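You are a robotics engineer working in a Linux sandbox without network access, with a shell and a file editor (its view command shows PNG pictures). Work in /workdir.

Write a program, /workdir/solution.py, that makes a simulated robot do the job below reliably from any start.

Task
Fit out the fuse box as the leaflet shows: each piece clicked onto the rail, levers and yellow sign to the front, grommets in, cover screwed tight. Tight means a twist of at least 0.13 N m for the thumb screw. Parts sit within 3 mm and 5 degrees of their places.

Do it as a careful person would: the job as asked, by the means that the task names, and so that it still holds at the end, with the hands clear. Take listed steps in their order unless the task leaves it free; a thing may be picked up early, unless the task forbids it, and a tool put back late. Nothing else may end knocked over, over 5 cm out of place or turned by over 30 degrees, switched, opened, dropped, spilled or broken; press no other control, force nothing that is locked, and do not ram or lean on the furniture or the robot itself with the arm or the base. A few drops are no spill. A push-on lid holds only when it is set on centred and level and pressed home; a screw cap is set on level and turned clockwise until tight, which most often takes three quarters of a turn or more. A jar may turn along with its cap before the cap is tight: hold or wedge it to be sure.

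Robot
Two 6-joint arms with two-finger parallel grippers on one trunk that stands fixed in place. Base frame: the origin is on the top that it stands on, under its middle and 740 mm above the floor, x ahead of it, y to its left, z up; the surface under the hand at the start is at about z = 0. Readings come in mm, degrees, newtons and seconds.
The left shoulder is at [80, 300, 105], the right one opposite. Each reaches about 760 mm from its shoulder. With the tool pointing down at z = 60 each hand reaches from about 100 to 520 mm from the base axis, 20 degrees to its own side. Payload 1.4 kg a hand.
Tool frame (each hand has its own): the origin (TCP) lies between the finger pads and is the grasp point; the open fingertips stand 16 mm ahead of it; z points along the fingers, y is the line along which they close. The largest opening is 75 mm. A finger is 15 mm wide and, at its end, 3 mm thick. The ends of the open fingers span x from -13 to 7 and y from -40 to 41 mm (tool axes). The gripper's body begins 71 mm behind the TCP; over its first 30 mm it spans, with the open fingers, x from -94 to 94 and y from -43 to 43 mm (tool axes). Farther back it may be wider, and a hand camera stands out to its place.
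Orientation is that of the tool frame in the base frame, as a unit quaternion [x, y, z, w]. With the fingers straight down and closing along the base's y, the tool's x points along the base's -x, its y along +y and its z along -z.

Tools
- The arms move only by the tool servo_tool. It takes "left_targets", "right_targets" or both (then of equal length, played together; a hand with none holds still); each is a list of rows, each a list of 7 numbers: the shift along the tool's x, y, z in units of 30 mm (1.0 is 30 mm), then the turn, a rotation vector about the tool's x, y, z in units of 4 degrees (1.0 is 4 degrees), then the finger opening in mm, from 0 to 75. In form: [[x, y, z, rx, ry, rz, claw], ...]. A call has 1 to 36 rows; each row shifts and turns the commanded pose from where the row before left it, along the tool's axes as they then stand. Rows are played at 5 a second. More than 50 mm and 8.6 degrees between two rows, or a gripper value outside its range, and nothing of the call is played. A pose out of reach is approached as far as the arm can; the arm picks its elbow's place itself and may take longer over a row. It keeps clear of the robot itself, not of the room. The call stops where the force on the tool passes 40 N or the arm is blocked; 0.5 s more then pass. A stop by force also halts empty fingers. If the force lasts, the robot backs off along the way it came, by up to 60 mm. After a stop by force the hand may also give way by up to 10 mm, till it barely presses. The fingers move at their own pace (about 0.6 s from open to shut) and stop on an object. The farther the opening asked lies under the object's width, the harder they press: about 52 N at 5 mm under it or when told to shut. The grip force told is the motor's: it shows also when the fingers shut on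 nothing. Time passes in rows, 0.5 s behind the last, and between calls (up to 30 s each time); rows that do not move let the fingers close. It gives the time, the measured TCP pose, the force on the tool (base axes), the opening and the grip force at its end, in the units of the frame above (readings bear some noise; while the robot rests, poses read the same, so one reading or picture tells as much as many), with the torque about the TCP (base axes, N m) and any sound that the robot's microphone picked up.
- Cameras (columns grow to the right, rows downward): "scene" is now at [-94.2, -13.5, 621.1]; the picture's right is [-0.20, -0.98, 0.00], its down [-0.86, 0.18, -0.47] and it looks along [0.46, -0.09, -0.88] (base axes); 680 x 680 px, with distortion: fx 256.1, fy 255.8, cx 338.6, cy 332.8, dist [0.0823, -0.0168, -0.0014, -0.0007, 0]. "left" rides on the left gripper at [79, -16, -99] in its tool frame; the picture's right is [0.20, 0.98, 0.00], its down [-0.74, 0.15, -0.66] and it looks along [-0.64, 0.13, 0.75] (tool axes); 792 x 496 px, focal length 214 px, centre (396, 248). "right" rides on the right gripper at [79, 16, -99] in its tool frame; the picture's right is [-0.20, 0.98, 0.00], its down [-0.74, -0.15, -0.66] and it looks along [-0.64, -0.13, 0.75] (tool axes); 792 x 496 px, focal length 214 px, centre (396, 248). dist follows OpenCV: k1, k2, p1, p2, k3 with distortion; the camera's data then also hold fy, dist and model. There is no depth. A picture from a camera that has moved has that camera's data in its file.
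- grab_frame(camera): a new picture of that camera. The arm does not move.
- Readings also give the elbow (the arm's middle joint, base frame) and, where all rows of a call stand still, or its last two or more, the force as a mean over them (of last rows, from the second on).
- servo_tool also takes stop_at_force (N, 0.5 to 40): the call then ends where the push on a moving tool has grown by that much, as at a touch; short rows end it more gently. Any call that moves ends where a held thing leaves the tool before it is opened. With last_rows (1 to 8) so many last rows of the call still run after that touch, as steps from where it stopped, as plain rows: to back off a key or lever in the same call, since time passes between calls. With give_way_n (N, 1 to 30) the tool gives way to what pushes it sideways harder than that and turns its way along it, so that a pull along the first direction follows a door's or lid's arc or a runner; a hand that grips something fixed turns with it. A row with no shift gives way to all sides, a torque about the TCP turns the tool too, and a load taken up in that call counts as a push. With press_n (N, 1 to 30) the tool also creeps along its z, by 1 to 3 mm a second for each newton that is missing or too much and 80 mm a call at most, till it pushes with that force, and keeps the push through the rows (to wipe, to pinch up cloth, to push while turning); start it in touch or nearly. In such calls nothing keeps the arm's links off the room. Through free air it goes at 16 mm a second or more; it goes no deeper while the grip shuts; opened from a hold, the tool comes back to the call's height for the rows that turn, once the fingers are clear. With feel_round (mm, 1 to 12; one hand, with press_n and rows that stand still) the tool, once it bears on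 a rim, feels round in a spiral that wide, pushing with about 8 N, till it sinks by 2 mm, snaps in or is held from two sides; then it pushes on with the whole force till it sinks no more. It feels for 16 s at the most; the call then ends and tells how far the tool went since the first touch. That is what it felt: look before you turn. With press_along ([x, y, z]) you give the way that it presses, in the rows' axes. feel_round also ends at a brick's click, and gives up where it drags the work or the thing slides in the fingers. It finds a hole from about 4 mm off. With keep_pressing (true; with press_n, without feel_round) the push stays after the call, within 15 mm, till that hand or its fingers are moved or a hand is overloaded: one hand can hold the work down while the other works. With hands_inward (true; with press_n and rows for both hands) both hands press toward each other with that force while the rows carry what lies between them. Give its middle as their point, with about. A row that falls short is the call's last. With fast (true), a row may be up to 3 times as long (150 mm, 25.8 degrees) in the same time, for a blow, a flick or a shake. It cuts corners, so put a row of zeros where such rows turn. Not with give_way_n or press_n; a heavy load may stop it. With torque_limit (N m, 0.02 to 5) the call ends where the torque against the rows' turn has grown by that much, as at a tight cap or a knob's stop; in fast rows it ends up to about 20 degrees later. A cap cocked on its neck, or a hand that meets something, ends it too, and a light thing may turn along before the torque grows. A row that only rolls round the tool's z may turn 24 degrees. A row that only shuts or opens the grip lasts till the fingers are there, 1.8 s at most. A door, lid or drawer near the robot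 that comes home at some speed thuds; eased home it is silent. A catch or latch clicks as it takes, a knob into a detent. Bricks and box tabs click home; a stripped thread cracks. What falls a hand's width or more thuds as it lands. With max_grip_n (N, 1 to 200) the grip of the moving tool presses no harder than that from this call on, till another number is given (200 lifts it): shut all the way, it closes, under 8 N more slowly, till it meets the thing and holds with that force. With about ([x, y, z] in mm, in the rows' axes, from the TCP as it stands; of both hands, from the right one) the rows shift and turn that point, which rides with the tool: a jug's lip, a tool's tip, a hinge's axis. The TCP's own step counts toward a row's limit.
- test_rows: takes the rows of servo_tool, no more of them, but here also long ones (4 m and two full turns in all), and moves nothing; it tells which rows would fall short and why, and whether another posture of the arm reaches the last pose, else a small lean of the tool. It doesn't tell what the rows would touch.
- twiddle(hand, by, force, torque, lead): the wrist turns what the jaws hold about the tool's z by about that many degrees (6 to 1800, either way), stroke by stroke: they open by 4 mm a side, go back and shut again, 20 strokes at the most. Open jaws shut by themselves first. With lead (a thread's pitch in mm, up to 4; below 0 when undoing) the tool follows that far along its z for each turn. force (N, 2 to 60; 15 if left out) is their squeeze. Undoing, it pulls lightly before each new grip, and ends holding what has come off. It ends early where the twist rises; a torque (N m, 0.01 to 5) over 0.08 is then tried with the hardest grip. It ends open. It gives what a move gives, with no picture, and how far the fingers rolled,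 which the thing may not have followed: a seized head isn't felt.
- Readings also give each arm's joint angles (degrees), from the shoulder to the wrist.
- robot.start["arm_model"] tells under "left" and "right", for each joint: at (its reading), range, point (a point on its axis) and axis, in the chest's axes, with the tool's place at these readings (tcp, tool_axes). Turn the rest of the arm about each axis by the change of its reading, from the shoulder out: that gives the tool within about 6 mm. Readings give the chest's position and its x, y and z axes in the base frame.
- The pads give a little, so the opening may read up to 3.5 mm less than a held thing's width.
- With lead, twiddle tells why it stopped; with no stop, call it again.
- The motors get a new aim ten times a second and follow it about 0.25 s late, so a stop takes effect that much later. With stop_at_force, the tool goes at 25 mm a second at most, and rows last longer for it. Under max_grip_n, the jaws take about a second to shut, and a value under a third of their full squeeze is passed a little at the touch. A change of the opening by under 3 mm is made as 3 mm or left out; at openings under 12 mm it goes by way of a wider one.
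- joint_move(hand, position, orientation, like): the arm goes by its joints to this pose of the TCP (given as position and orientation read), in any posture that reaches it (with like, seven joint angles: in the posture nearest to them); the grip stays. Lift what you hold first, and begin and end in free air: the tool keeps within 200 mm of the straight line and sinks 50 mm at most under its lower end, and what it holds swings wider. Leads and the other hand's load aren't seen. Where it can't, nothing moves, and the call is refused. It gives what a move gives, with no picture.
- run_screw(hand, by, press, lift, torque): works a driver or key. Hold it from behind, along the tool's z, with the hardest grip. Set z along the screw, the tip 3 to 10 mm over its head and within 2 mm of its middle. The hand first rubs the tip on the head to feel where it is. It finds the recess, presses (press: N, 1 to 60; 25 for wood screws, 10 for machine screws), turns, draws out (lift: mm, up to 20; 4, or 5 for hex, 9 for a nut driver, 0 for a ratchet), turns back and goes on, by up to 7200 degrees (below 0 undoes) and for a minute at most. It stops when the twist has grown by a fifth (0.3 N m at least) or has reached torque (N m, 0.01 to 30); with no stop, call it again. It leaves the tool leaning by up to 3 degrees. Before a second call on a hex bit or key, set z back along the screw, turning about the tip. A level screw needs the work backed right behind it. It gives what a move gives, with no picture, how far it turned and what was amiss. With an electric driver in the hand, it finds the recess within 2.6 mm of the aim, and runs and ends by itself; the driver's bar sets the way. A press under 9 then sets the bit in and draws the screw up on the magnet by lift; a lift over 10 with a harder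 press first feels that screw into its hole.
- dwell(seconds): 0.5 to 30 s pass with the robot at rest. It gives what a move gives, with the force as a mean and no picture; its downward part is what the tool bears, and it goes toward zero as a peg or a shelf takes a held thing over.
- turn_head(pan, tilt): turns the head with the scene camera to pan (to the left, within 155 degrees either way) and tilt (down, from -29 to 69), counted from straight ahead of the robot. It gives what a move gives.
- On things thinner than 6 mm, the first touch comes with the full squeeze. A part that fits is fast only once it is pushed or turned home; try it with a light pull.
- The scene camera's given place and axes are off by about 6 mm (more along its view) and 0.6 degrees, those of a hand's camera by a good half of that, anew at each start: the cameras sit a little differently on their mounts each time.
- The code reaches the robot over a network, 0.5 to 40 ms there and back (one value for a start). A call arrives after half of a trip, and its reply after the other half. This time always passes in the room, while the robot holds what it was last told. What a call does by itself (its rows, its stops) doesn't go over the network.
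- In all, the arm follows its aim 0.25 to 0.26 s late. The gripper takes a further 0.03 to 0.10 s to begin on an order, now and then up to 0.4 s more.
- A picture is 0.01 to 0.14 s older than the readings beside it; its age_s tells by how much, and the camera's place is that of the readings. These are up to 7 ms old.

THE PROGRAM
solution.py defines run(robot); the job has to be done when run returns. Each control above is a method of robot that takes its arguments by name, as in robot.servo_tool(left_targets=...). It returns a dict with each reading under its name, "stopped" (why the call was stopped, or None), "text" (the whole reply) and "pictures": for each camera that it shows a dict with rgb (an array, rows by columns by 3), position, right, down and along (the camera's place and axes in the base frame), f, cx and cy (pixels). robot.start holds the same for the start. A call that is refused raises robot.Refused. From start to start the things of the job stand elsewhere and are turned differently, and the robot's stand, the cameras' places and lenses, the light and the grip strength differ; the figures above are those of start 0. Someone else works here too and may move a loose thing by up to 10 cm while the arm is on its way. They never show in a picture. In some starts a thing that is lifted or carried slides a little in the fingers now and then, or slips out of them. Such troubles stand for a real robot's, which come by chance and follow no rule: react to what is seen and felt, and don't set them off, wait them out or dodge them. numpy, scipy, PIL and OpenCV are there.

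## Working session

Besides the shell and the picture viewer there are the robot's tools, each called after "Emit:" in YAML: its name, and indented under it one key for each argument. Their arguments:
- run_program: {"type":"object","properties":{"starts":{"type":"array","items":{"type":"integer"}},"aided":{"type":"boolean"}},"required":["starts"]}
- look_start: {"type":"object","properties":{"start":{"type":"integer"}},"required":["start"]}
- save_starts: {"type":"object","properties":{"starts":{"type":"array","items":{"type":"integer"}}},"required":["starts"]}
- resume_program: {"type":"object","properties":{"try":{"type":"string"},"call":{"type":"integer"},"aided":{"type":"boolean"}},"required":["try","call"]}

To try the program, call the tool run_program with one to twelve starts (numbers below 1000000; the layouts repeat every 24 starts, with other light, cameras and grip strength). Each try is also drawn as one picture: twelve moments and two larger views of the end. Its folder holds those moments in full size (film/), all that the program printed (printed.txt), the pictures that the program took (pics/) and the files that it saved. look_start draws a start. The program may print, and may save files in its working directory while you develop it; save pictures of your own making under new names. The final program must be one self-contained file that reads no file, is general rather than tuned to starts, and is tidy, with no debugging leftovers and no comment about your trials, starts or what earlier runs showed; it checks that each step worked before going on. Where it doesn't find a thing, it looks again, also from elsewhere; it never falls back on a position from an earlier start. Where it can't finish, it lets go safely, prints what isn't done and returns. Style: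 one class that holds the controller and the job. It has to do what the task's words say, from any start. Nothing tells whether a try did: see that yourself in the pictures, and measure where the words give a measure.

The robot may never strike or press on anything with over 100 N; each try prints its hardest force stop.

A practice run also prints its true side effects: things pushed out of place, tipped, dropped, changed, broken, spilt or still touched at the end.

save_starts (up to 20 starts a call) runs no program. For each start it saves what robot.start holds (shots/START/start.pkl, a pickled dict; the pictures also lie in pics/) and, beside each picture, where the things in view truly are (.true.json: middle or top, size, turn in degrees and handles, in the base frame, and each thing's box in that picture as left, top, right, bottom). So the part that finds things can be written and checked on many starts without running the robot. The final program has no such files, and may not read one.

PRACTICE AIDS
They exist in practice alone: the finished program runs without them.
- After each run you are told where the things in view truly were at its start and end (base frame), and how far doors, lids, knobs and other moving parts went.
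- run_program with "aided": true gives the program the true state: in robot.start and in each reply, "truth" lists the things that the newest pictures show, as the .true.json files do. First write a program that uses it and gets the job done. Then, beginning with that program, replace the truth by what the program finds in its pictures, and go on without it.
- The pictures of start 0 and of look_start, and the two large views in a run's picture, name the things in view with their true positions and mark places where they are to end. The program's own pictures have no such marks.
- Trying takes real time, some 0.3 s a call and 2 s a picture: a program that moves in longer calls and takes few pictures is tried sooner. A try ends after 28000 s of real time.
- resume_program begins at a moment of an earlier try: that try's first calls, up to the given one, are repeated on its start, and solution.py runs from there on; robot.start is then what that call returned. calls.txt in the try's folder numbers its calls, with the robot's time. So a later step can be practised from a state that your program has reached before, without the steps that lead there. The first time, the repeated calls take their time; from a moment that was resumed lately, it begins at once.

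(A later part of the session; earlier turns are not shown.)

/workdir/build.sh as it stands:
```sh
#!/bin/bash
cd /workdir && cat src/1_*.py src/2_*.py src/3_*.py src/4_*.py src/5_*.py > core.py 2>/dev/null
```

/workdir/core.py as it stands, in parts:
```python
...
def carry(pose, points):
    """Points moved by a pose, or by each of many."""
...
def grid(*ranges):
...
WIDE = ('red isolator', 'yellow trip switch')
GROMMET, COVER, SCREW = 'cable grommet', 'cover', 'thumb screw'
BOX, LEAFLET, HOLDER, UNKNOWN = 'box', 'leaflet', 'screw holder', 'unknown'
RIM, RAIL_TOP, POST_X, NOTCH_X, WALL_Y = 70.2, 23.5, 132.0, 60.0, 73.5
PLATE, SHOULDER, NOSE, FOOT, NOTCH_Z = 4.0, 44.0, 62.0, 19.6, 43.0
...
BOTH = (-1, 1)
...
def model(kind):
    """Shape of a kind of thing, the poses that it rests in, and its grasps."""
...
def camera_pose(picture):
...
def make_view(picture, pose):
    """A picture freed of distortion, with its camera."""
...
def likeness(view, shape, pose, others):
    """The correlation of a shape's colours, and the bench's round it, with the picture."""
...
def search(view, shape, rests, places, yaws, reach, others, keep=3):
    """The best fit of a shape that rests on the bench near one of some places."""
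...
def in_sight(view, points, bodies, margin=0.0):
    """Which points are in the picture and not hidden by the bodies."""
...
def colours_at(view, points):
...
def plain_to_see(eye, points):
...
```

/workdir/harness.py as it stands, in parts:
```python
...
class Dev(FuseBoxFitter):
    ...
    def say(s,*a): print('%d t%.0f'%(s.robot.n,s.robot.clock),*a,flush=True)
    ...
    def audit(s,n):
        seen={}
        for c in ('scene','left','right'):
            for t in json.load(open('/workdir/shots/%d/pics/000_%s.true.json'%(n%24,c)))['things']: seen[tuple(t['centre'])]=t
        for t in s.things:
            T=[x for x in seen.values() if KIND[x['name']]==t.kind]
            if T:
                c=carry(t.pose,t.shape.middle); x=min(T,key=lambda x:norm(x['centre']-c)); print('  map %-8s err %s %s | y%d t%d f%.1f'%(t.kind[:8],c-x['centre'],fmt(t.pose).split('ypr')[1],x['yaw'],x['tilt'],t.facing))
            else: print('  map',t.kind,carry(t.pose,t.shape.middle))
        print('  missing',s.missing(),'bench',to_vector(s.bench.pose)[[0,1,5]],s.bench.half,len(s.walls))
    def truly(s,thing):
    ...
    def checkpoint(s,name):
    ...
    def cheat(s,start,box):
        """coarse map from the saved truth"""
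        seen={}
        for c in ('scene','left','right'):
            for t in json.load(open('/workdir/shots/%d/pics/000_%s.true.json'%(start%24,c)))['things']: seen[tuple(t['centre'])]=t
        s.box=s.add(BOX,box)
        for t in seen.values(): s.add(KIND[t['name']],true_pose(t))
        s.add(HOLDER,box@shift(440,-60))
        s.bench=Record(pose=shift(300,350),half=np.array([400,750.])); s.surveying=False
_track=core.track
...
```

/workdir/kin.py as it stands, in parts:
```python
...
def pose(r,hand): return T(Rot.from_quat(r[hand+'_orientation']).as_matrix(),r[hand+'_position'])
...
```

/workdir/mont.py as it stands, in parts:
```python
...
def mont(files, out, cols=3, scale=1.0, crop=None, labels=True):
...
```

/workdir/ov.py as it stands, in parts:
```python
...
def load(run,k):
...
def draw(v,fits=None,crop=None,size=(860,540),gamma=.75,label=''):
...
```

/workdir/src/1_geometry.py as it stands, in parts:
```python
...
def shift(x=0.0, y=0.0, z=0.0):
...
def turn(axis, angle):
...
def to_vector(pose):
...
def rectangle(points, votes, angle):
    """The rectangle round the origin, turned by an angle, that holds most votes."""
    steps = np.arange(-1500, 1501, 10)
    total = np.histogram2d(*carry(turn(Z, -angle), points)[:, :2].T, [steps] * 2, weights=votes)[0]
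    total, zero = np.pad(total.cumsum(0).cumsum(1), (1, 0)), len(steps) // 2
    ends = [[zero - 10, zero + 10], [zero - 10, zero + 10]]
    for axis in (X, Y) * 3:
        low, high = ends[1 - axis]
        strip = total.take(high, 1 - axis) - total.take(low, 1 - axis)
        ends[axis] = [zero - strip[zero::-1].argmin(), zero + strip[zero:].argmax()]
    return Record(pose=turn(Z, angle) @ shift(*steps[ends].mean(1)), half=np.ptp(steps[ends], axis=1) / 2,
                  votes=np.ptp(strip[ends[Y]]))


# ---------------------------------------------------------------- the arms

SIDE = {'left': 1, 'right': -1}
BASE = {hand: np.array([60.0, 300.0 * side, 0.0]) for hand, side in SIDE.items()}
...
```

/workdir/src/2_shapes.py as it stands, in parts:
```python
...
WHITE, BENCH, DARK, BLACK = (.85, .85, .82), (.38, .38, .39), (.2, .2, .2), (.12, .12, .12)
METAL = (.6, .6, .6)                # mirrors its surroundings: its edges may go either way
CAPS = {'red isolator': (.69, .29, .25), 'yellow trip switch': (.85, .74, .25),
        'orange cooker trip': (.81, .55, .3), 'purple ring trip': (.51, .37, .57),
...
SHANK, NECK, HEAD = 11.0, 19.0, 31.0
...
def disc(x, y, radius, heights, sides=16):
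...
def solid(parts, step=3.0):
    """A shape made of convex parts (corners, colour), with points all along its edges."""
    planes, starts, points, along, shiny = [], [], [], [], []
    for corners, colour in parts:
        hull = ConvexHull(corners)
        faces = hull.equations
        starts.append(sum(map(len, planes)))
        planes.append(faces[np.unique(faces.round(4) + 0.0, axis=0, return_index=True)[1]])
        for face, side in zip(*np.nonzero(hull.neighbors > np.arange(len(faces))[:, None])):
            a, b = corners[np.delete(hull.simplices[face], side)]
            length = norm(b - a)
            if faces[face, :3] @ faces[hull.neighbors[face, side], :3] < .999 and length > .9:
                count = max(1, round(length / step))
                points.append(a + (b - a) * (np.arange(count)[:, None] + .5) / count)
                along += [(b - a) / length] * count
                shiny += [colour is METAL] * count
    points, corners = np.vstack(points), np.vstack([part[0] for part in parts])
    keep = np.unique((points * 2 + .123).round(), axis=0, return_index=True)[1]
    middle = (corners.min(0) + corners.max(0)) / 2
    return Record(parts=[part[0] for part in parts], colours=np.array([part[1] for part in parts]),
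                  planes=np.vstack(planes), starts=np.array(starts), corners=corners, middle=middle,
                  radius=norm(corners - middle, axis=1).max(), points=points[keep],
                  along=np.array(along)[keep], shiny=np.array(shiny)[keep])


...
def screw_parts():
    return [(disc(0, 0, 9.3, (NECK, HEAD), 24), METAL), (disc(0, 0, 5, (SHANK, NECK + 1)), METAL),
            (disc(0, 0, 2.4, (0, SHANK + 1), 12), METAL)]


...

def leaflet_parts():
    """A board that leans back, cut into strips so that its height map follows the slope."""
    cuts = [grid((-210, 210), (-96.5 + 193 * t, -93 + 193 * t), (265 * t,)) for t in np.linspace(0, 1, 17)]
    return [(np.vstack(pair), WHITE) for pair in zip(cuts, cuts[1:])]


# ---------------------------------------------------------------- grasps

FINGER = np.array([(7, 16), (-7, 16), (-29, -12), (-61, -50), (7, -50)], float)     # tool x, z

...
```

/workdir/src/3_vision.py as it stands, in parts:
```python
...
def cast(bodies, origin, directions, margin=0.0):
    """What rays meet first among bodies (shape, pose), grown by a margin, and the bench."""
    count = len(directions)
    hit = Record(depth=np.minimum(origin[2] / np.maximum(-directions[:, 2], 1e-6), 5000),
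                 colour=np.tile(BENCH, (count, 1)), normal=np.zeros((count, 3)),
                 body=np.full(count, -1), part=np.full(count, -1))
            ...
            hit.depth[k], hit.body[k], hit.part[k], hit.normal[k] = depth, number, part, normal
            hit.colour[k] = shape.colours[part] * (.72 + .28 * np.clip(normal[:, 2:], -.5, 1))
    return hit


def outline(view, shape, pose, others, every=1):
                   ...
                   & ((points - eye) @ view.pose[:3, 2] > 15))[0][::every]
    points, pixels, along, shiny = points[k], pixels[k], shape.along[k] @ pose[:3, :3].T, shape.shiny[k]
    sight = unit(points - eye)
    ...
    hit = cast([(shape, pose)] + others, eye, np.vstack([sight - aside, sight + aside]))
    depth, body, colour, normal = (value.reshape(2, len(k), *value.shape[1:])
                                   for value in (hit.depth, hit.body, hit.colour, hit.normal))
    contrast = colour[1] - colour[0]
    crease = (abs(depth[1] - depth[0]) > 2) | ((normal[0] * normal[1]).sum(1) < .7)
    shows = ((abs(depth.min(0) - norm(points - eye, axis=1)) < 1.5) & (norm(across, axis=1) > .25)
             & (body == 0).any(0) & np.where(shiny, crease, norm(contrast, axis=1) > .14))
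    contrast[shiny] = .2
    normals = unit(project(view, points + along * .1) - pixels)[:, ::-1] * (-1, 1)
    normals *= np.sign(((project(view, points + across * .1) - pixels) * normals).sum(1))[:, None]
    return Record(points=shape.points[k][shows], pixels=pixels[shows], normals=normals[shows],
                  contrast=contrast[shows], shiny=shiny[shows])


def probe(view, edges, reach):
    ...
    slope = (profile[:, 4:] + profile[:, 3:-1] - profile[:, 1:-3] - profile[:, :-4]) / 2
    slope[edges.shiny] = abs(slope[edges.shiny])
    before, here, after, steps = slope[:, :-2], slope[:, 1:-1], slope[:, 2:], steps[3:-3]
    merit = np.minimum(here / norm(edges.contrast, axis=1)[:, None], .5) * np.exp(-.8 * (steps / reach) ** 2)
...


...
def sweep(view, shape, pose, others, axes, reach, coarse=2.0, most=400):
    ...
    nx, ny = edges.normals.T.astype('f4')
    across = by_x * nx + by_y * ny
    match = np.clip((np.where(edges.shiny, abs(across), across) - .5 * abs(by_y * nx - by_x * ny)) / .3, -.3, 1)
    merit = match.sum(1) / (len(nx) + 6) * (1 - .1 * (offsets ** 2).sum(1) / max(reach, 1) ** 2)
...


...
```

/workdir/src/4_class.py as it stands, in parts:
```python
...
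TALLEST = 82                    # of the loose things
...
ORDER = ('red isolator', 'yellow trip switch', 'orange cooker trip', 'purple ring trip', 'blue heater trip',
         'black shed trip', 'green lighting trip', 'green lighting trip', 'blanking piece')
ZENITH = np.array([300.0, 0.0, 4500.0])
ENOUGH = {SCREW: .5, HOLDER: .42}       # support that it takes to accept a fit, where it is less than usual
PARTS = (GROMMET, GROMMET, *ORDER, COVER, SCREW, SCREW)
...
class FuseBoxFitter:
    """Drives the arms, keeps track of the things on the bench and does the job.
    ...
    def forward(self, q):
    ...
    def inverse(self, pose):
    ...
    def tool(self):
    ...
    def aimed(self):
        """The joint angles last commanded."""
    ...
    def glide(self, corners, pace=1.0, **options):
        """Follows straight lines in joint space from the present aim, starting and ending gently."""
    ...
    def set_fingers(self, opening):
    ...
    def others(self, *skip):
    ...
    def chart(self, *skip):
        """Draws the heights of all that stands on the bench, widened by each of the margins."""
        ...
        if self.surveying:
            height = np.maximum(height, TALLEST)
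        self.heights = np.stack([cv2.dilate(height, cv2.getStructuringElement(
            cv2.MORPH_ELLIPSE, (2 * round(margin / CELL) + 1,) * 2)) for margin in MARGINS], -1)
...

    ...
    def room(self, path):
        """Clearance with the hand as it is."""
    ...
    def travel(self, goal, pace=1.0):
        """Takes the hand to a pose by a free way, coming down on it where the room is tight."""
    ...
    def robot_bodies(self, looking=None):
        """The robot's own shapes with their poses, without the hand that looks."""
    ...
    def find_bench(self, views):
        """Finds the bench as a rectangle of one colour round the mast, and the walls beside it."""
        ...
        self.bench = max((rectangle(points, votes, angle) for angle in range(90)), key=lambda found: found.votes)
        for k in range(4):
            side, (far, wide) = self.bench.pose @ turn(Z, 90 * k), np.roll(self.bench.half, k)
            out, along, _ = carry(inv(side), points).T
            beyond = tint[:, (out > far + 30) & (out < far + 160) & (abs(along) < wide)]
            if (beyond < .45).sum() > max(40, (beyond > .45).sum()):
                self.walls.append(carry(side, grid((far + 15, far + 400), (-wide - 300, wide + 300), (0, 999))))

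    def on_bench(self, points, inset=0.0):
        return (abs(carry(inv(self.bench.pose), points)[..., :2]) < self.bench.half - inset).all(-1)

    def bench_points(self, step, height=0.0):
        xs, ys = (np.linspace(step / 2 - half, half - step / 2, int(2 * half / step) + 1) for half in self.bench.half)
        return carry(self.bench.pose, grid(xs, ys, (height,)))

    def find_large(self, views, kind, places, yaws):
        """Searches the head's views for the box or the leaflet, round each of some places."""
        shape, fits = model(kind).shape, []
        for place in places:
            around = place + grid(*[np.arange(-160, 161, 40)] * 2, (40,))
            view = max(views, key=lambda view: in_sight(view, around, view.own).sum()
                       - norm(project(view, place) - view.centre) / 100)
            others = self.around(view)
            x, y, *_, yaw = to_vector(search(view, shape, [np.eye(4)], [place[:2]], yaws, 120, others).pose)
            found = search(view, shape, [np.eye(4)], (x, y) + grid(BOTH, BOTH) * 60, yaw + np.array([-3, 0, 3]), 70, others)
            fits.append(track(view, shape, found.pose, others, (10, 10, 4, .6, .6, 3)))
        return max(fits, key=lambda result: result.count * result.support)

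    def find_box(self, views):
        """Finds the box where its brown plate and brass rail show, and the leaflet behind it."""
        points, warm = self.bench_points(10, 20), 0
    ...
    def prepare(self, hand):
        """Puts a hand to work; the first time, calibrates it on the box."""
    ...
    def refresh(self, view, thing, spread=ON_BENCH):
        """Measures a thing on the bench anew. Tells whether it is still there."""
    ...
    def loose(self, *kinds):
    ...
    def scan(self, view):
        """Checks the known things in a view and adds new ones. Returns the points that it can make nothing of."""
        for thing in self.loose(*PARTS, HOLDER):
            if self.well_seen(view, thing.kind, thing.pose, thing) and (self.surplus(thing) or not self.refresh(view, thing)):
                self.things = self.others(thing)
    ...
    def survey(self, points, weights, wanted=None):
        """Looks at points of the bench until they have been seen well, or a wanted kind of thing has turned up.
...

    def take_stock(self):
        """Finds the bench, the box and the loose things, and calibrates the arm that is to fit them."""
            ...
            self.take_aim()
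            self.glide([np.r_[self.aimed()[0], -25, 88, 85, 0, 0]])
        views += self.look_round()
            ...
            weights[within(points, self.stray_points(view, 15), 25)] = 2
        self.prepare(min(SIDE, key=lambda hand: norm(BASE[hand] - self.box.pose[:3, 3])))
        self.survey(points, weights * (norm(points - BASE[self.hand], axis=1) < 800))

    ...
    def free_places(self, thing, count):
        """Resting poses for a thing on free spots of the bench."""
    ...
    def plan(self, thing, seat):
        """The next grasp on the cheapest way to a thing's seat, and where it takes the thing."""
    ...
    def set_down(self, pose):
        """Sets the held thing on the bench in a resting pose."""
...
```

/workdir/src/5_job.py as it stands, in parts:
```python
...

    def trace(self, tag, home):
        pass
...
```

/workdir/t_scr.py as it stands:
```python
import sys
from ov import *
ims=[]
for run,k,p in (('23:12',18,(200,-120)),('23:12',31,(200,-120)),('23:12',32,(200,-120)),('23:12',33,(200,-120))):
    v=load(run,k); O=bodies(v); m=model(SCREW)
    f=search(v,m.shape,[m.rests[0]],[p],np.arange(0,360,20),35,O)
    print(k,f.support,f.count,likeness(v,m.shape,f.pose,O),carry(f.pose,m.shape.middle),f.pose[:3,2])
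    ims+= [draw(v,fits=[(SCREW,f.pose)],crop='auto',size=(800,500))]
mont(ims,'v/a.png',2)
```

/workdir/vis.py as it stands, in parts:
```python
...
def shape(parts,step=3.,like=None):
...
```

View /workdir/v/a.png

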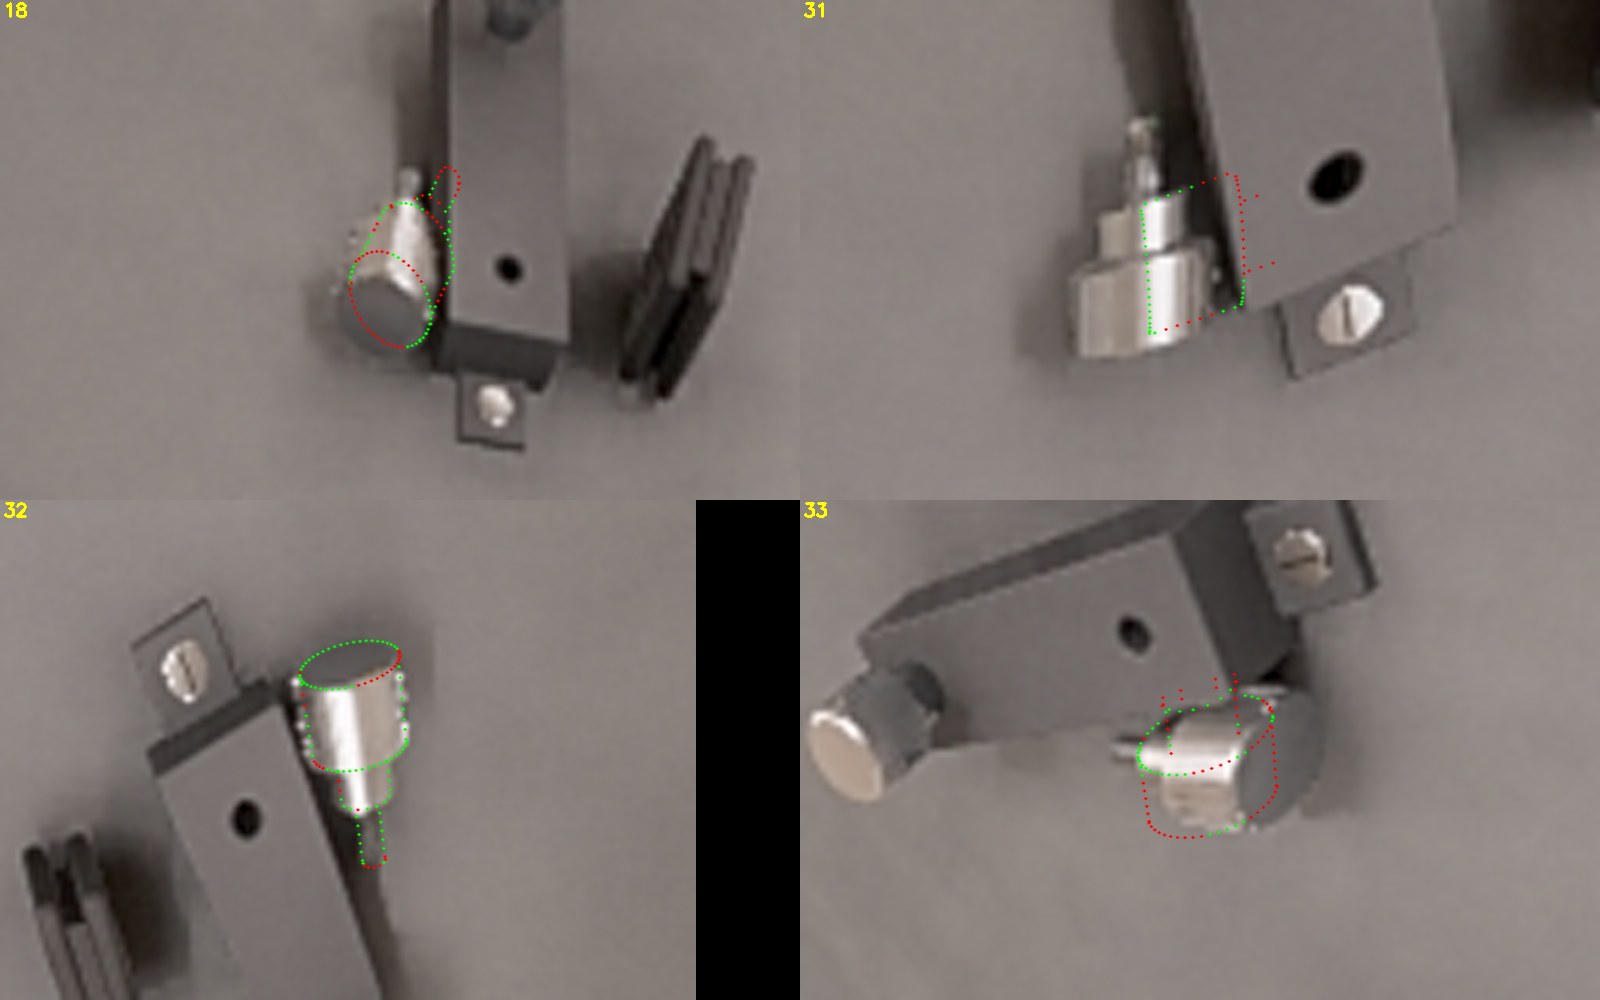

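```bash
cd /workdir && cp -r src src_bak1 && python - <<'E'
import re
p='src/2_shapes.py'; s=open(p).read()
s=s.replace("METAL = (.6, .6, .6)                # mirrors its surroundings: its edges may go either way\n",
"METAL, DULL = (.7, .68, .64), (.31, .31, .32)       # where it mirrors the room, and where the bench\n")
s=s.replace("planes, starts, points, along, shiny = [], [], [], [], []\n    for corners, colour in parts:","planes, starts, points, along = [], [], [], []\n    for corners, _ in parts:")
s=s.replace("                shiny += [colour is METAL] * count\n","")
s=s.replace("along=np.array(along)[keep], shiny=np.array(shiny)[keep])","along=np.array(along)[keep], shiny=np.array([part[1] is METAL for part in parts]))")
s=s.replace("(disc(0, 0, 9.3, (NECK, HEAD), 24), METAL), (disc(0, 0, 5, (SHANK, NECK + 1)), METAL),\n            (disc(0, 0, 2.4, (0, SHANK + 1), 12), METAL)]","(disc(0, 0, 9.3, (NECK, HEAD), 40), METAL), (disc(0, 0, 5, (SHANK, NECK + 1), 24), METAL),\n            (disc(0, 0, 2.4, (0, SHANK + 1), 14), METAL)]")
old=s[s.index("def leaflet_parts"):s.index("# ---------------------------------------------------------------- grasps")]
new='''def leaflet_parts():
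    """A board that leans back on a foot and a strut, cut into strips so that its heights follow the slope."""
    cuts = [grid((-210, 210), (140 * t - 96.5, 140 * t - 93), (265 * t,)) for t in np.linspace(0, 1, 17)]
    strut = np.array([(x, y, z) for x in (-130, 130) for y, z in ((0, 0), (88, 0), (0, 170))])
    return ([(np.vstack(pair), WHITE) for pair in zip(cuts, cuts[1:])]
            + [(grid((-210, 210), (-94, 96.5), (0, 2.5)), WHITE), (strut, WHITE)])


'''
s=s.replace(old,new)
open(p,'w').write(s)
p='src/3_vision.py'; s=open(p).read()
s=s.replace("""            hit.colour[k] = shape.colours[part] * (.72 + .28 * np.clip(normal[:, 2:], -.5, 1))
""","""            mirrored = directions[k] - 2 * normal * (directions[k] * normal).sum(1, keepdims=True)
            hit.colour[k] = np.where(shape.shiny[part, None], np.where(mirrored[:, 2:] > 0, METAL, DULL),
                                     shape.colours[part] * (.72 + .28 * np.clip(normal[:, 2:], -.5, 1)))
""")
s=s.replace("points, pixels, along, shiny = points[k], pixels[k], shape.along[k] @ pose[:3, :3].T, shape.shiny[k]","points, pixels, along = points[k], pixels[k], shape.along[k] @ pose[:3, :3].T")
s=s.replace("""    depth, body, colour, normal = (value.reshape(2, len(k), *value.shape[1:])
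                                   for value in (hit.depth, hit.body, hit.colour, hit.normal))
    contrast = colour[1] - colour[0]
    crease = (abs(depth[1] - depth[0]) > 2) | ((normal[0] * normal[1]).sum(1) < .7)
""","""    depth, body, contrast = hit.depth.reshape(2, -1), hit.body.reshape(2, -1), hit.colour[len(k):] - hit.colour[:len(k)]
""")
s=s.replace("np.where(shiny, crease, norm(contrast, axis=1) > .14))\n    contrast[shiny] = .2\n","(norm(contrast, axis=1) > .14))\n")
s=s.replace("""    return Record(points=shape.points[k][shows], pixels=pixels[shows], normals=normals[shows],
                  contrast=contrast[shows], shiny=shiny[shows])""","""    return Record(points=shape.points[k][shows], pixels=pixels[shows], normals=normals[shows], contrast=contrast[shows])""")
s=s.replace("    slope[edges.shiny] = abs(slope[edges.shiny])\n","")
s=s.replace("""    across = by_x * nx + by_y * ny
    match = np.clip((np.where(edges.shiny, abs(across), across) - .5 * abs(by_y * nx - by_x * ny)) / .3, -.3, 1)""","""    match = np.clip((by_x * nx + by_y * ny - .5 * abs(by_y * nx - by_x * ny)) / .3, -.3, 1)""")
open(p,'w').write(s)
E
./build.sh && python t_scr.py; ls runs | tr '\n' ' '
```

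```text
18 0.6296296296296297 34.0 0.48374183215508754 [ 200.13212105 -118.20410117    9.26189921] [ 1.27873470e-01  9.91790289e-01 -6.30568843e-04]
31 0.8146786229529525 54.58346773784781 0.4392345398982593 [ 204.3648685  -119.70949143    9.03775151] [2.66626341e-01 9.63799917e-01 3.39291941e-04]
32 0.5679461158005897 37.484443642838926 0.4953065625171259 [ 201.17696878 -120.29507589    9.38415083] [ 2.19655908e-01  9.75577318e-01 -4.22490640e-04]
33 0.4748804844746791 21.84450228583524 0.4663277290500694 [ 190.18220784 -109.59005507    9.27140508] [ 9.35009093e-01 -3.54623566e-01  3.49378316e-04]
003_start3 004_start3 005_start3 006_start17 007_start1 007_start13 007_start20 007_start6 008_start3 009_start13 009_start3 010_start3 011_start27 011_start3 012_start3 012_start6 013_start27 013_start3 013_start51 014_start13 014_start3 015_start51 016_start51 017_start51 018_start51 019_start51 020_start37 020_start51 021_start0 021_start12 021_start17 021_start2 021_start5 021_start8 022_start12 022_start5 023_start0 023_start12 023_start20 023_start5 
```

View /workdir/v/a.png

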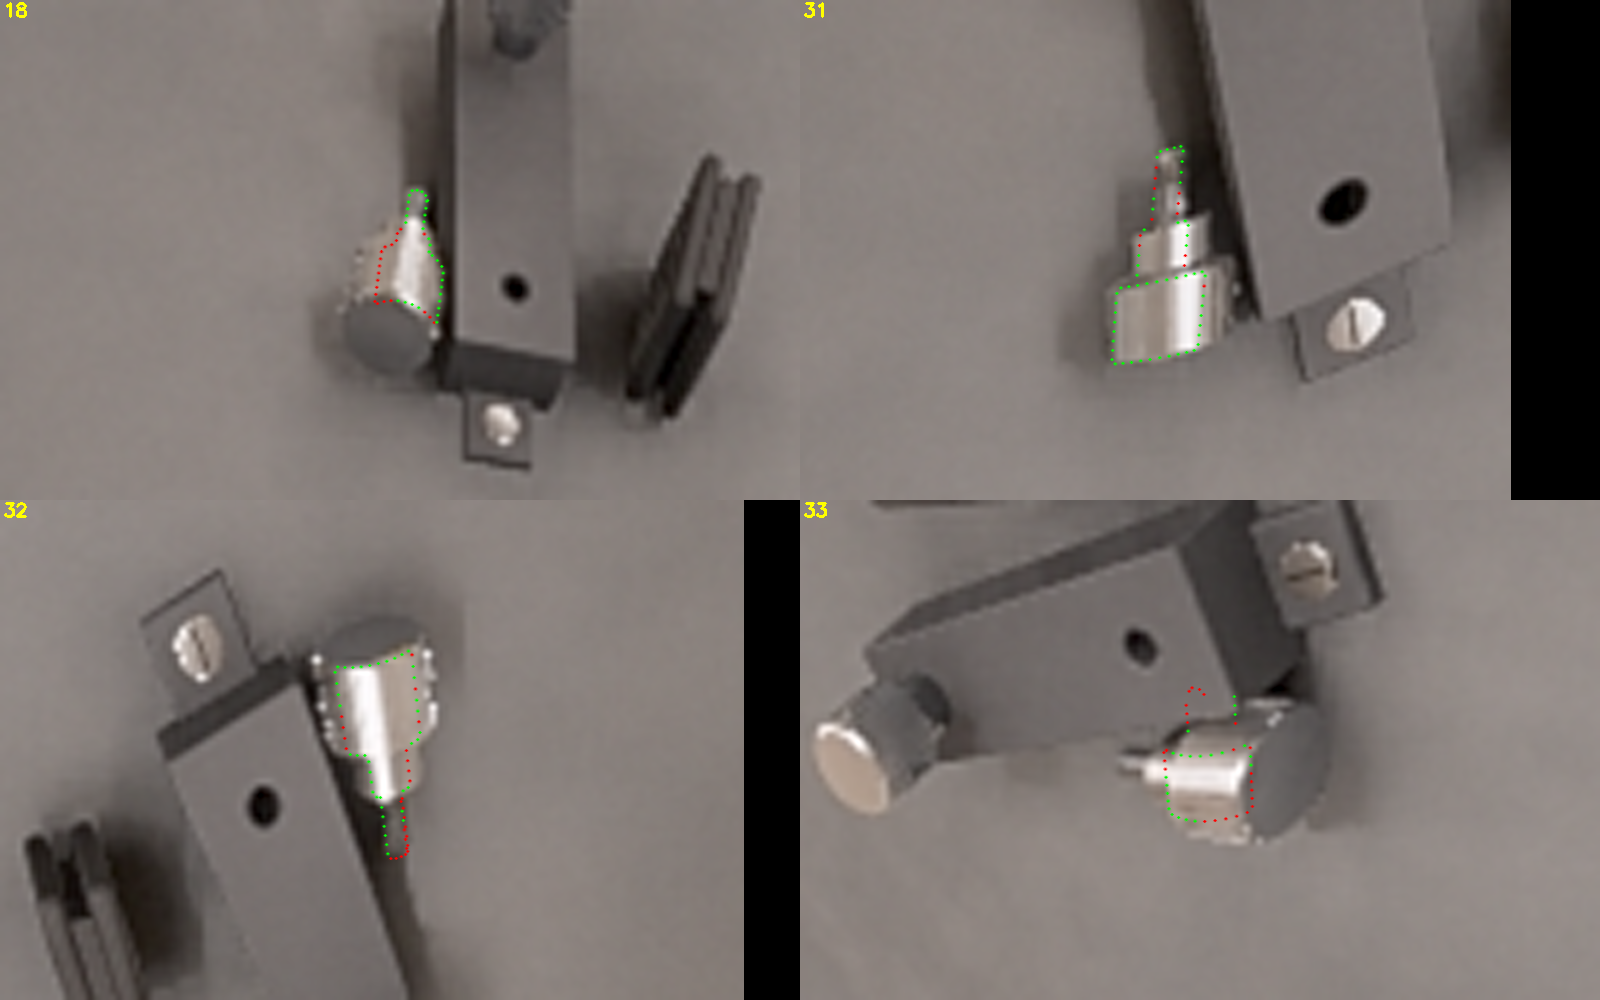

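```bash
cd /workdir && sed -i 's/mirrored\[:, 2:\] > 0, METAL/mirrored[:, 2:] > HORIZON, METAL/' src/3_vision.py && sed -i 's/^IN_HAND = .*/&\nHORIZON = -.45                          # mirrored rays that fall more steeply than this meet the bench/' src/3_vision.py && ./build.sh && cat > t_scr.py <<'E'
import sys,json
from ov import *
import core
np.set_printoptions(precision=1,suppress=True)
cases=[]
for run,p in (('23:12',(201,-120)),('23:20',(174,-118)),('23:20',(90,90))):
    for k in range(9,36):
        try: v=load(run,k)
        except: break
        P=np.array([[*p,10.]])+grid((-12,12),(-12,12),(0,))
        if plain_to_see(v.pose[:3,3],P).all() and in_sight(v,P,v.own).all(): cases.append((run,k,p,v))
m=model(SCREW)
for h in map(float,sys.argv[1:]):
    core.HORIZON=h; ims=[]; print(h)
    for run,k,p,v in cases:
        O=v.own+[(model(a).shape,q) for a,q,_ in v.meta['things'] if a!=SCREW]
        f=search(v,m.shape,[m.rests[0]],[p],np.arange(0,360,15),25,O)
        c=carry(f.pose,m.shape.middle)
        print(' ',run,k,'d%d'%norm(c-v.pose[:3,3]),'%.2f %d %.2f'%(f.support,f.count,likeness(v,m.shape,f.pose,O)),c[:2],'%d'%np.degrees(np.arctan2(f.pose[1,2],f.pose[0,2])))
        ims+= [draw(v,fits=[(SCREW,f.pose)],crop='auto',size=(400,250))]
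mont(ims,'v/a.png',4)
E
python t_scr.py -.3 -.6 -.45; grep -A8 thumb shots/20/pics/000_scene.true.json | grep -i yaw
```

```text
-0.3
  23:12 18 d387 0.81 48 0.53 [ 201.1 -118.5] 77
  23:12 31 d280 0.78 55 0.49 [ 203.8 -119.6] 77
  23:12 32 d298 0.49 35 0.52 [ 203.  -120.4] 71
  23:12 33 d267 0.47 27 0.37 [ 204.8 -113.5] 76
  23:20 18 d375 0.36 19 0.52 [ 164.  -124.1] 76
  23:20 20 d270 0.32 20 0.27 [ 165.  -118.5] 75
-0.6
  23:12 18 d387 0.78 50 0.53 [ 201.1 -118.4] 78
  23:12 31 d280 0.69 58 0.54 [ 202.9 -119.4] 76
  23:12 32 d298 0.59 53 0.57 [ 202.4 -120.4] 80
  23:12 33 d275 0.53 36 0.53 [ 207.3 -122.9] -59
  23:20 18 d390 0.35 24 0.35 [ 166.8 -141.8] -86
  23:20 20 d270 0.34 23 0.27 [ 165.3 -118.6] 73
-0.45
  23:12 18 d387 0.78 50 0.52 [ 201.  -118.5] 79
  23:12 31 d280 0.73 54 0.53 [ 203.  -119.4] 78
  23:12 32 d299 0.60 50 0.55 [ 202.4 -120.8] 76
  23:12 33 d267 0.46 28 0.36 [ 205.1 -113.5] 76
  23:20 18 d360 0.27 23 0.23 [ 174.2 -108.4] -104
  23:20 20 d270 0.35 23 0.27 [ 165.5 -118.6] 73
{"time_s": 0.0, "things": [{"name": "cable grommet", "centre": [259.0, -66.0, 13.0], "size": [34.0, 14.0, 27.0], "yaw": -73.0, "tilt": 0, "foot_top_z": [0.0, 27.0], "box": [445, 374, 465, 386]}, {"name": "cable grommet", "centre": [460.0, -74.0, 13.0], "size": [34.0, 14.0, 27.0], "yaw": -55.0, "tilt": 0, "foot_top_z": [0.0, 27.0], "box": [475, 316, 493, 326]}, {"name": "fuse box cover", "centre": [372.0, 87.0, 10.0], "size": [300.0, 150.0, 20.0], "yaw": -2.0, "tilt": 0, "foot_top_z": [0.0, 20.0], "box": [360, 274, 460, 378]}, {"name": "isolator", "centre": [417.0, 662.0, 18.0], "size": [36.0, 81.0, 70.0], "yaw": 58.0, "tilt": 90, "foot_top_z": [0.0, 36.0], "box": [244, 223, 259, 246]}, {"name": "trip switch", "centre": [397.0, 559.0, 18.0], "size": [36.0, 81.0, 70.0], "yaw": 79.0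, "tilt": 90, "foot_top_z": [0.0, 36.0]}, {"name": "cooker trip", "centre": [280.0, 601.0, 9.0], "size": [18.0, 81.0, 70.0], "yaw": 68.0, "tilt": 90, "foot_top_z": [0.0, 18.0], "box": [231, 256, 263, 281]}, {"name": "ring trip", "centre": [55.0, 636.0, 9.0], "size": [18.0, 81.0, 70.0], "yaw": 56.0, "tilt": 90, "foot_top_z": [0.0, 18.0], "box": [159, 300, 197, 329]}, {"name": "heater trip", "centre": [231.0, 723.0, 9.0], "size": [18.0, 81.0, 70.0], "yaw": 70.0, "tilt": 90, "foot_top_z": [0.0, 18.0], "box": [188, 250, 223, 275]}, {"name": "shed trip", "centre": [412.0, 457.0, 9.0], "size": [18.0, 81.0, 70.0], "yaw": 9.0, "tilt": 90, "foot_top_z": [0.0, 18.0], "box": [306, 250, 322, 268]}, {"name": "lighting trip", "centre": [440.0, 827.0, 9.0], "size": [18.0, 81.0, 70.0], "yaw": 32.0, "tilt": 90, "foot_top_z": [0.0, 18.0], "box": [211, 204, 239, 222]}, {"name": "lighting trip", "centre": [158.0, 828.0, 9.0], "size": [18.0, 81.0, 70.0], "yaw": 155.0, "tilt": 90, "foot_top_z": [0.0, 18.0], "box": [146, 246, 176, 272]}, {"name": "blanking piece", "centre": [329.0, 837.0, 9.0], "size": [18.0, 81.0, 62.0], "yaw": 7.0, "tilt": 90, "foot_top_z": [0.0, 18.0], "box": [182, 219, 214, 240]}, {"name": "thumb screw", "centre": [92.0, 92.0, 10.0], "size": [19.0, 19.0, 31.0], "yaw": -138.0, "tilt": 91, "foot_top_z": [0.0, 19.0], "box": [356, 398, 366, 413]}, {"name": "thumb screw", "centre": [176.0, -115.0, 10.0], "size": [19.0, 19.0, 31.0], "yaw": 150.0, "tilt": 91, "foot_top_z": [-1.0, 20.0], "box": [455, 414, 469, 430]}, {"name": "leaflet", "centre": [584.0, 394.0, 133.0], "size": [420.0, 193.0, 265.0], "yaw": -89.0, "tilt": 0, "foot_top_z": [0.0, 265.0], "box": [299, 116, 450, 279]}]}
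```

View /workdir/v/a.png

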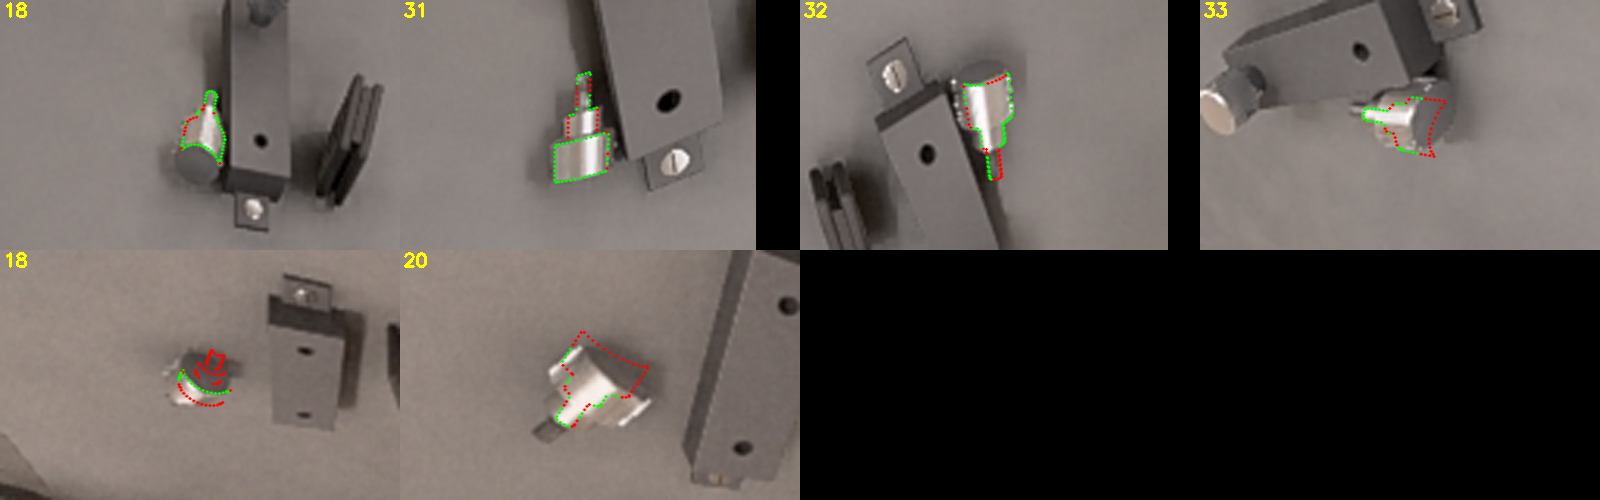

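```bash
cd /workdir && python - <<'E'
p='src/1_geometry.py'; s=open(p).read()
old=s[s.index("    return Record(pose=turn(Z, angle) @ shift(*steps"):s.index("# ---------------------------------------------------------------- the arms")]
s=s.replace(old,"""    (left, right), (front, back) = steps[ends]
    return Record(pose=turn(Z, angle), reach=np.array([right, back, -left, -front]), votes=np.ptp(strip[ends[Y]]))


""")
open(p,'w').write(s)
p='src/4_class.py'; s=open(p).read()
old=s[s.index("        for k in range(4):\n            side, (far, wide)"):s.index("    def find_large")]
new='''        for k in range(4):
            side, reach = self.bench.pose @ turn(Z, 90 * k), self.bench.reach
            fars, along = np.arange(60, reach[k] + 21, 5), np.linspace(-reach[k - 1], reach[(k + 1) % 4], 60)
            reach[k] = fars[np.argmax([self.step_across(views, carry(side, grid((far - 12, far + 12), along, (0,))))
                                       for far in fars])]
            out, sideways, _ = carry(inv(side), points).T
            beyond = tint[:, (out > reach[k] + 30) & (out < reach[k] + 160) & (sideways > along[0]) & (sideways < along[-1])]
            if (beyond < .45).sum() > max(40, (beyond > .45).sum()):
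                self.walls.append(carry(side, grid(reach[k] + (10, 400), along[[0, -1]] + (-300, 300), (0, 999))))

    @staticmethod
    def step_across(views, points):
        """The usual difference in colour between the first and the second half of some points."""
        steps = [np.zeros(10)]
        for view in views:
            seen = in_sight(view, points, view.own).reshape(2, -1).all(0)
            inner, outer = (colours_at(view, row[seen]) for row in points.reshape(2, -1, 3))
            steps.append(norm(outer - inner, axis=1))
        return np.minimum(np.concatenate(steps), .3).mean()

    def on_bench(self, points, inset=0.0):
        local = carry(inv(self.bench.pose), points)[..., :2]
        return (np.concatenate([local, -local], -1) < self.bench.reach - inset).all(-1)

    def bench_points(self, step, height=0.0):
        xs, ys = (np.arange(step / 2 - self.bench.reach[k + 2], self.bench.reach[k], step) for k in (X, Y))
        return carry(self.bench.pose, grid(xs, ys, (height,)))

'''
s=s.replace(old,new)
s=s.replace("""            height = np.maximum(height, TALLEST)
""","""            height = np.maximum(cv2.dilate(height, np.ones((17, 17), 'u1')), TALLEST)
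""")
s=s.replace("""        for thing in self.loose(*PARTS, HOLDER):
            if self.well_seen""","""        self.refresh(view, self.loose(LEAFLET)[0])
        for thing in self.loose(*PARTS, HOLDER):
            if self.well_seen""")
s=s.replace("""        self.prepare(min(SIDE, key=lambda hand: norm(BASE[hand] - self.box.pose[:3, 3])))
""","""        far, near = sorted(SIDE, key=lambda hand: -norm(BASE[hand] - self.box.pose[:3, 3]))
        self.hand = far
        self.park()
        self.prepare(near)
""")
s=s.replace("""    def take_stock(self):""","""    def park(self):
        \"\"\"Folds the arm, turned as far to its own side as there is room.\"\"\"
        self.chart()
        postures = np.array([(swing * SIDE[self.hand], *FOLDED) for swing in range(60, -61, -20)])
        self.travel(self.forward(postures[np.argmax(self.room(postures))]))

    def take_stock(self):""")
s=s.replace("self.glide([np.r_[self.aimed()[0], -25, 88, 85, 0, 0]])","self.glide([np.r_[self.aimed()[0], FOLDED]])")
s=s.replace("ZENITH = ","FOLDED = (-25, 88, 85, 0, 0)    # the joints of an arm at rest, from the shoulder on\nZENITH = ")
open(p,'w').write(s)
p='harness.py'; s=open(p).read()
s=s.replace("'bench',to_vector(s.bench.pose)[[0,1,5]],s.bench.half","'bench',to_vector(s.bench.pose)[5],s.bench.reach")
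s=s.replace("Record(pose=shift(300,350),half=np.array([400,750.]))","Record(pose=np.eye(4),reach=np.array([700,1100,100,400]))")
open(p,'w').write(s)
E
./build.sh && cat > t_bench.py <<'E'
import sys,time
from ov import *
np.set_printoptions(precision=1,suppress=True)
for run in sys.argv[1:]:
    V=[load(run,k) for k in range(1,7)]
    f=object.__new__(FuseBoxFitter); f.walls=[]; t=time.time(); f.find_bench(V); t1=time.time(); f.find_box(V)
    print(run,to_vector(f.bench.pose)[5].round(),f.bench.reach,len(f.walls),[to_vector(t.pose)[[0,1,5]] for t in f.things],'%.1f %.1f'%(t1-t,time.time()-t1))
E
python t_bench.py 23:0 23:5 23:12 23:20
```

```text
Traceback (most recent call last):
  File "/workdir/t_bench.py", line 6, in <module>
    f=object.__new__(FuseBoxFitter); f.walls=[]; t=time.time(); f.find_bench(V); t1=time.time(); f.find_box(V)
                                                                                                 ~~~~~~~~~~^^^
  File "/workdir/core.py", line 1117, in find_box
    box = self.find_large(views, BOX, places, np.arange(0, 180, 6)) if places else None
          ~~~~~~~~~~~~~~~^^^^^^^^^^^^^^^^^^^^^^^^^^^^^^^^^^^^^^^^^^
  File "/workdir/core.py", line 1098, in find_large
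    others = self.around(view)
  File "/workdir/core.py", line 1130, in around
    return view.own + [(thing.shape, thing.pose) for thing in self.others(*skip) if thing.kind != UNKNOWN]
                                                              ~~~~~~~~~~~^^^^^^^
  File "/workdir/core.py", line 910, in others
    return [thing for thing in self.things if not any(thing is other for other in skip)]
                               ^^^^^^^^^^^
AttributeError: 'FuseBoxFitter' object has no attribute 'things'
```

```bash
cd /workdir && sed -i 's/f.walls=\[\];/f.walls=[]; f.things=[];/' t_bench.py && python t_bench.py 23:0 23:5 23:12 23:20
```

```text
23:0 45.0 [ 560  360  250 1160] 2 [array([ 370.4, -182.8,  -45. ]), array([546.1,  62.6, -44.7])] 2.0 5.4
23:5 0.0 [ 700  395  100 1100] 2 [array([ 284.3, -347.2,  -90.2]), array([ 566.9, -310.2,  -92.2])] 1.9 6.2
23:12 0.0 [ 655 1045  140  445] 2 [array([241.2, 297.6, -89.8]), array([535.1, 347.5, -89.6])] 2.1 6.5
23:20 89.0 [1065  110  385  695] 3 [array([276.6, 353.1, -90.5]), array([573.9, 391.3, -89.7])] 2.3 5.7
```

```bash
cd /workdir && cat > t_wall.py <<'E'
import sys,time
from ov import *
np.set_printoptions(precision=2,suppress=True)
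for n in range(24):
    st=pickle.load(open('shots/%d/start.pkl'%n,'rb')); f=FuseBoxFitter(Record(start=st))
    p=st['pictures']['scene']; v=make_view(p,camera_pose(p)); v.own=f.robot_bodies()
    f.find_bench([v])
    P=f.bench_points(10); s=in_sight(v,P,v.own,5)&(norm(P-(60,0,0),axis=1)<170); ref=np.median(colours_at(v,P[s]),0); out=[]
    for k in range(4):
        side,reach=f.bench.pose@turn(Z,90*k),f.bench.reach
        P=carry(side,grid(reach[k]+np.arange(30,160,10),np.linspace(-reach[k - 1], reach[(k + 1) % 4], 60),(0,))); P=P[in_sight(v,P,v.own,5)]
        out.append(np.percentile(np.ptp(colours_at(v,P)-ref,axis=1),(25,50,75)) if len(P)>30 else '-')
    print(n,to_vector(f.bench.pose)[5].round(),f.bench.reach,*out)
E
python t_wall.py
```

```text
0 44.0 [ 565  360  250 1115] [0.05 0.09 0.12] [0.16 0.18 0.2 ] [0.52 0.56 0.59] [0.24 0.41 0.59]
1 1.0 [ 710 1110  100  390] [0.06 0.09 0.1 ] [0.12 0.13 0.15] [0.13 0.45 0.61] [0.24 0.61 0.75]
2 1.0 [ 720 1100   90  385] [0.1  0.11 0.13] [0.14 0.15 0.16] [0.15 0.48 0.62] [0.14 0.2  0.29]
3 1.0 [ 705 1120  105  320] [0.1  0.11 0.12] [0.14 0.15 0.15] [0.43 0.56 0.67] [0.01 0.01 0.01]
4 1.0 [ 730 1120   90  380] [0.09 0.1  0.11] [0.13 0.14 0.15] [0.15 0.46 0.61] [0.17 0.34 0.68]
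5 89.0 [ 430   95 1085  705] - [0.49 0.53 0.55] [0.19 0.27 0.47] [0.1  0.11 0.12]
6 0.0 [ 700 1090  100  385] [0.08 0.09 0.11] [0.13 0.14 0.16] [0.16 0.53 0.66] -
7 1.0 [ 710 1085   90  300] [0.09 0.1  0.11] [0.14 0.15 0.16] [0.17 0.54 0.66] [0.01 0.02 0.02]
8 0.0 [ 710 1120   95  380] [0.1  0.11 0.13] [0.15 0.16 0.17] [0.2  0.6  0.68] [0.2  0.33 0.47]
9 0.0 [ 715 1090   80  390] [0.09 0.11 0.12] [0.13 0.15 0.16] [0.15 0.46 0.61] [0.15 0.28 0.34]
10 1.0 [ 630 1000  135  440] [0.1  0.11 0.12] [0.14 0.15 0.15] [0.18 0.54 0.66] -
11 1.0 [ 725 1105   90  265] [0.08 0.1  0.11] [0.14 0.15 0.15] [0.42 0.54 0.64] [0.01 0.01 0.02]
12 0.0 [ 650 1045  140   90] [0.06 0.1  0.11] [0.14 0.15 0.16] [0.18 0.53 0.65] [0.01 0.01 0.02]
13 0.0 [ 690 1095  100  395] [0.09 0.1  0.11] [0.13 0.14 0.15] [0.15 0.5  0.61] [0.27 0.57 0.72]
14 0.0 [ 730 1100   95  400] [0.08 0.1  0.11] [0.13 0.14 0.15] [0.14 0.5  0.62] [0.56 0.69 0.75]
15 1.0 [ 715 1120   95  405] [0.08 0.09 0.1 ] [0.12 0.14 0.15] [0.15 0.52 0.63] [0.18 0.62 0.86]
16 0.0 [ 710 1120  100  390] [0.09 0.1  0.12] [0.14 0.15 0.16] [0.41 0.57 0.67] -
17 0.0 [ 665 1055  145   60] [0.08 0.1  0.12] [0.14 0.15 0.15] [0.48 0.59 0.67] [0.01 0.01 0.02]
18 89.0 [1095  110  305  680] [0.13 0.14 0.15] [0.16 0.51 0.65] [0.01 0.02 0.02] [0.09 0.1  0.12]
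19 89.0 [1095  105  380  705] [0.14 0.15 0.15] [0.16 0.5  0.63] - [0.1  0.11 0.12]
20 0.0 [ 680 1075  105  395] [0.08 0.1  0.12] [0.14 0.15 0.16] [0.17 0.53 0.62] [0.17 0.56 0.75]
21 0.0 [ 700 1095   95  400] [0.09 0.1  0.12] [0.14 0.15 0.16] [0.16 0.49 0.61] [0.27 0.61 0.8 ]
22 0.0 [ 710 1090  100  385] [0.09 0.1  0.11] [0.13 0.14 0.15] [0.15 0.49 0.62] [0.15 0.25 0.68]
23 0.0 [720 190 100 395] [0.1  0.11 0.11] [0.01 0.05 0.1 ] [0.5  0.54 0.57] [0.13 0.2  0.32]
```

```bash
cd /workdir && python - <<'E'
p='src/4_class.py'; s=open(p).read()
s=s.replace("if (beyond < .45).sum() > max(40, (beyond > .45).sum()):","if (beyond < .25).sum() > max(40, 3 * (beyond > .25).sum()):")
s=s.replace("""            reach[k] = fars[np.argmax([self.step_across(views, carry(side, grid((far - 12, far + 12), along, (0,))))
                                       for far in fars])]
""","""            steps = [self.step_across(views, carry(side, grid((far - 12, far + 12), along, (0,)))) for far in fars]
            if max(steps) > .24:
                reach[k] = fars[np.argmax(steps)]
""")
open(p,'w').write(s)
p='src/5_job.py'; s=open(p).read()
s=s.replace('''    def trace(self, tag, home):''','''    # ------------------------------------------------------------ the whole job

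    def choose(self, kind, place):
        """The loose thing of a kind that is easiest to bring to a place."""
        if not self.loose(kind):
            points = self.bench_points(30, 10)
            self.survey(points, 1.0 * (norm(points - BASE[self.hand], axis=1) < 800), kind)
        things = self.loose(kind)
        if not things:
            raise RuntimeError('no %s is to be seen' % kind)
        return min(things, key=lambda thing: self.plan(thing, self.box.pose @ place).cost) if things[1:] else things[0]

    def recover(self, thing):
        """Frees the hand and looks for a thing round where it was last known to be."""
        if self.held:
            thing.pose = self.tool() @ self.grip
            if self.width > 5:
                self.chart()
                places = self.free_places(thing, 600)
                slack = self.inverse(places @ inv(self.grip))[1]
                self.set_down(places[np.argmin(norm(places[:, :2, 3] - thing.pose[:2, 3], axis=1) + 9999 * (slack < 4))])
                return
        self.held, self.things = None, self.others(thing)
        self.set_fingers(min(75, round(self.width) + 20))
        points = self.bench_points(30, 10)
        self.survey(points, 1.0 * (norm((points - thing.pose[:3, 3])[:, :2], axis=1) < 150), thing.kind)

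    def steps(self):
        """The leaflet's steps: kind of thing, its place in the box, and how it is fitted."""
        widths = np.array([18 * (1 + (kind in WIDE)) for kind in ORDER])
        return ([(GROMMET, shift(NOTCH_X * side, WALL_Y, NOTCH_Z), self.slot_in) for side in BOTH]
                + [(kind, shift(x, 0, FOOT), self.clip_on) for kind, x in zip(ORDER, 99 - widths.cumsum() + widths / 2)]
                + [(COVER, shift(z=RIM), self.put_on)])

    def do_step(self, kind, place, fit_in):
        for attempt in range(6):
            thing = None
            try:
                thing = self.choose(kind, place)
                return fit_in(thing, place)
            except RuntimeError as trouble:
                print('%s: %s' % (kind, trouble))
                if thing:
                    self.recover(thing)
        raise RuntimeError('the %s could not be fitted' % kind)

    def trace(self, tag, home):''')
open(p,'w').write(s)
E
./build.sh; python t_bench.py 23:0 23:5 23:12 23:20
cat > solution.py <<'E'
import sys
sys.path.insert(0,'/workdir')
from harness import *
def run(robot):
    s=Dev(robot); n=int(os.getcwd().split('start')[-1])
    try:
        s.take_stock(); s.audit(n); s.checkpoint('stock')
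        for k,step in enumerate(s.steps()):
            s.say('=== STEP',k,step[0]); s.do_step(*step); s.checkpoint('s%d'%k)
        s.park()
    except Exception: traceback.print_exc(file=sys.stdout)
    finally: print('real',time.time()-s.t0,time.process_time())
E
```

```text
23:0 45.0 [ 570  360  250 1140] 2 [array([ 370.4, -182.8,  -45. ]), array([546.1,  62.6, -44.7])] 2.0 5.5
23:5 0.0 [ 700  400  100 1100] 2 [array([ 284.3, -347.2,  -90.2]), array([ 566.9, -310.2,  -92.2])] 2.1 5.4
23:12 0.0 [ 660 1050  150  450] 2 [array([241.2, 297.6, -89.8]), array([535.1, 347.5, -89.6])] 1.9 6.0
23:20 89.0 [1060  110  390 1010] 1 [array([275.8, 338.9, -90.5]), array([573.9, 391.3, -89.7])] 2.3 6.2
```

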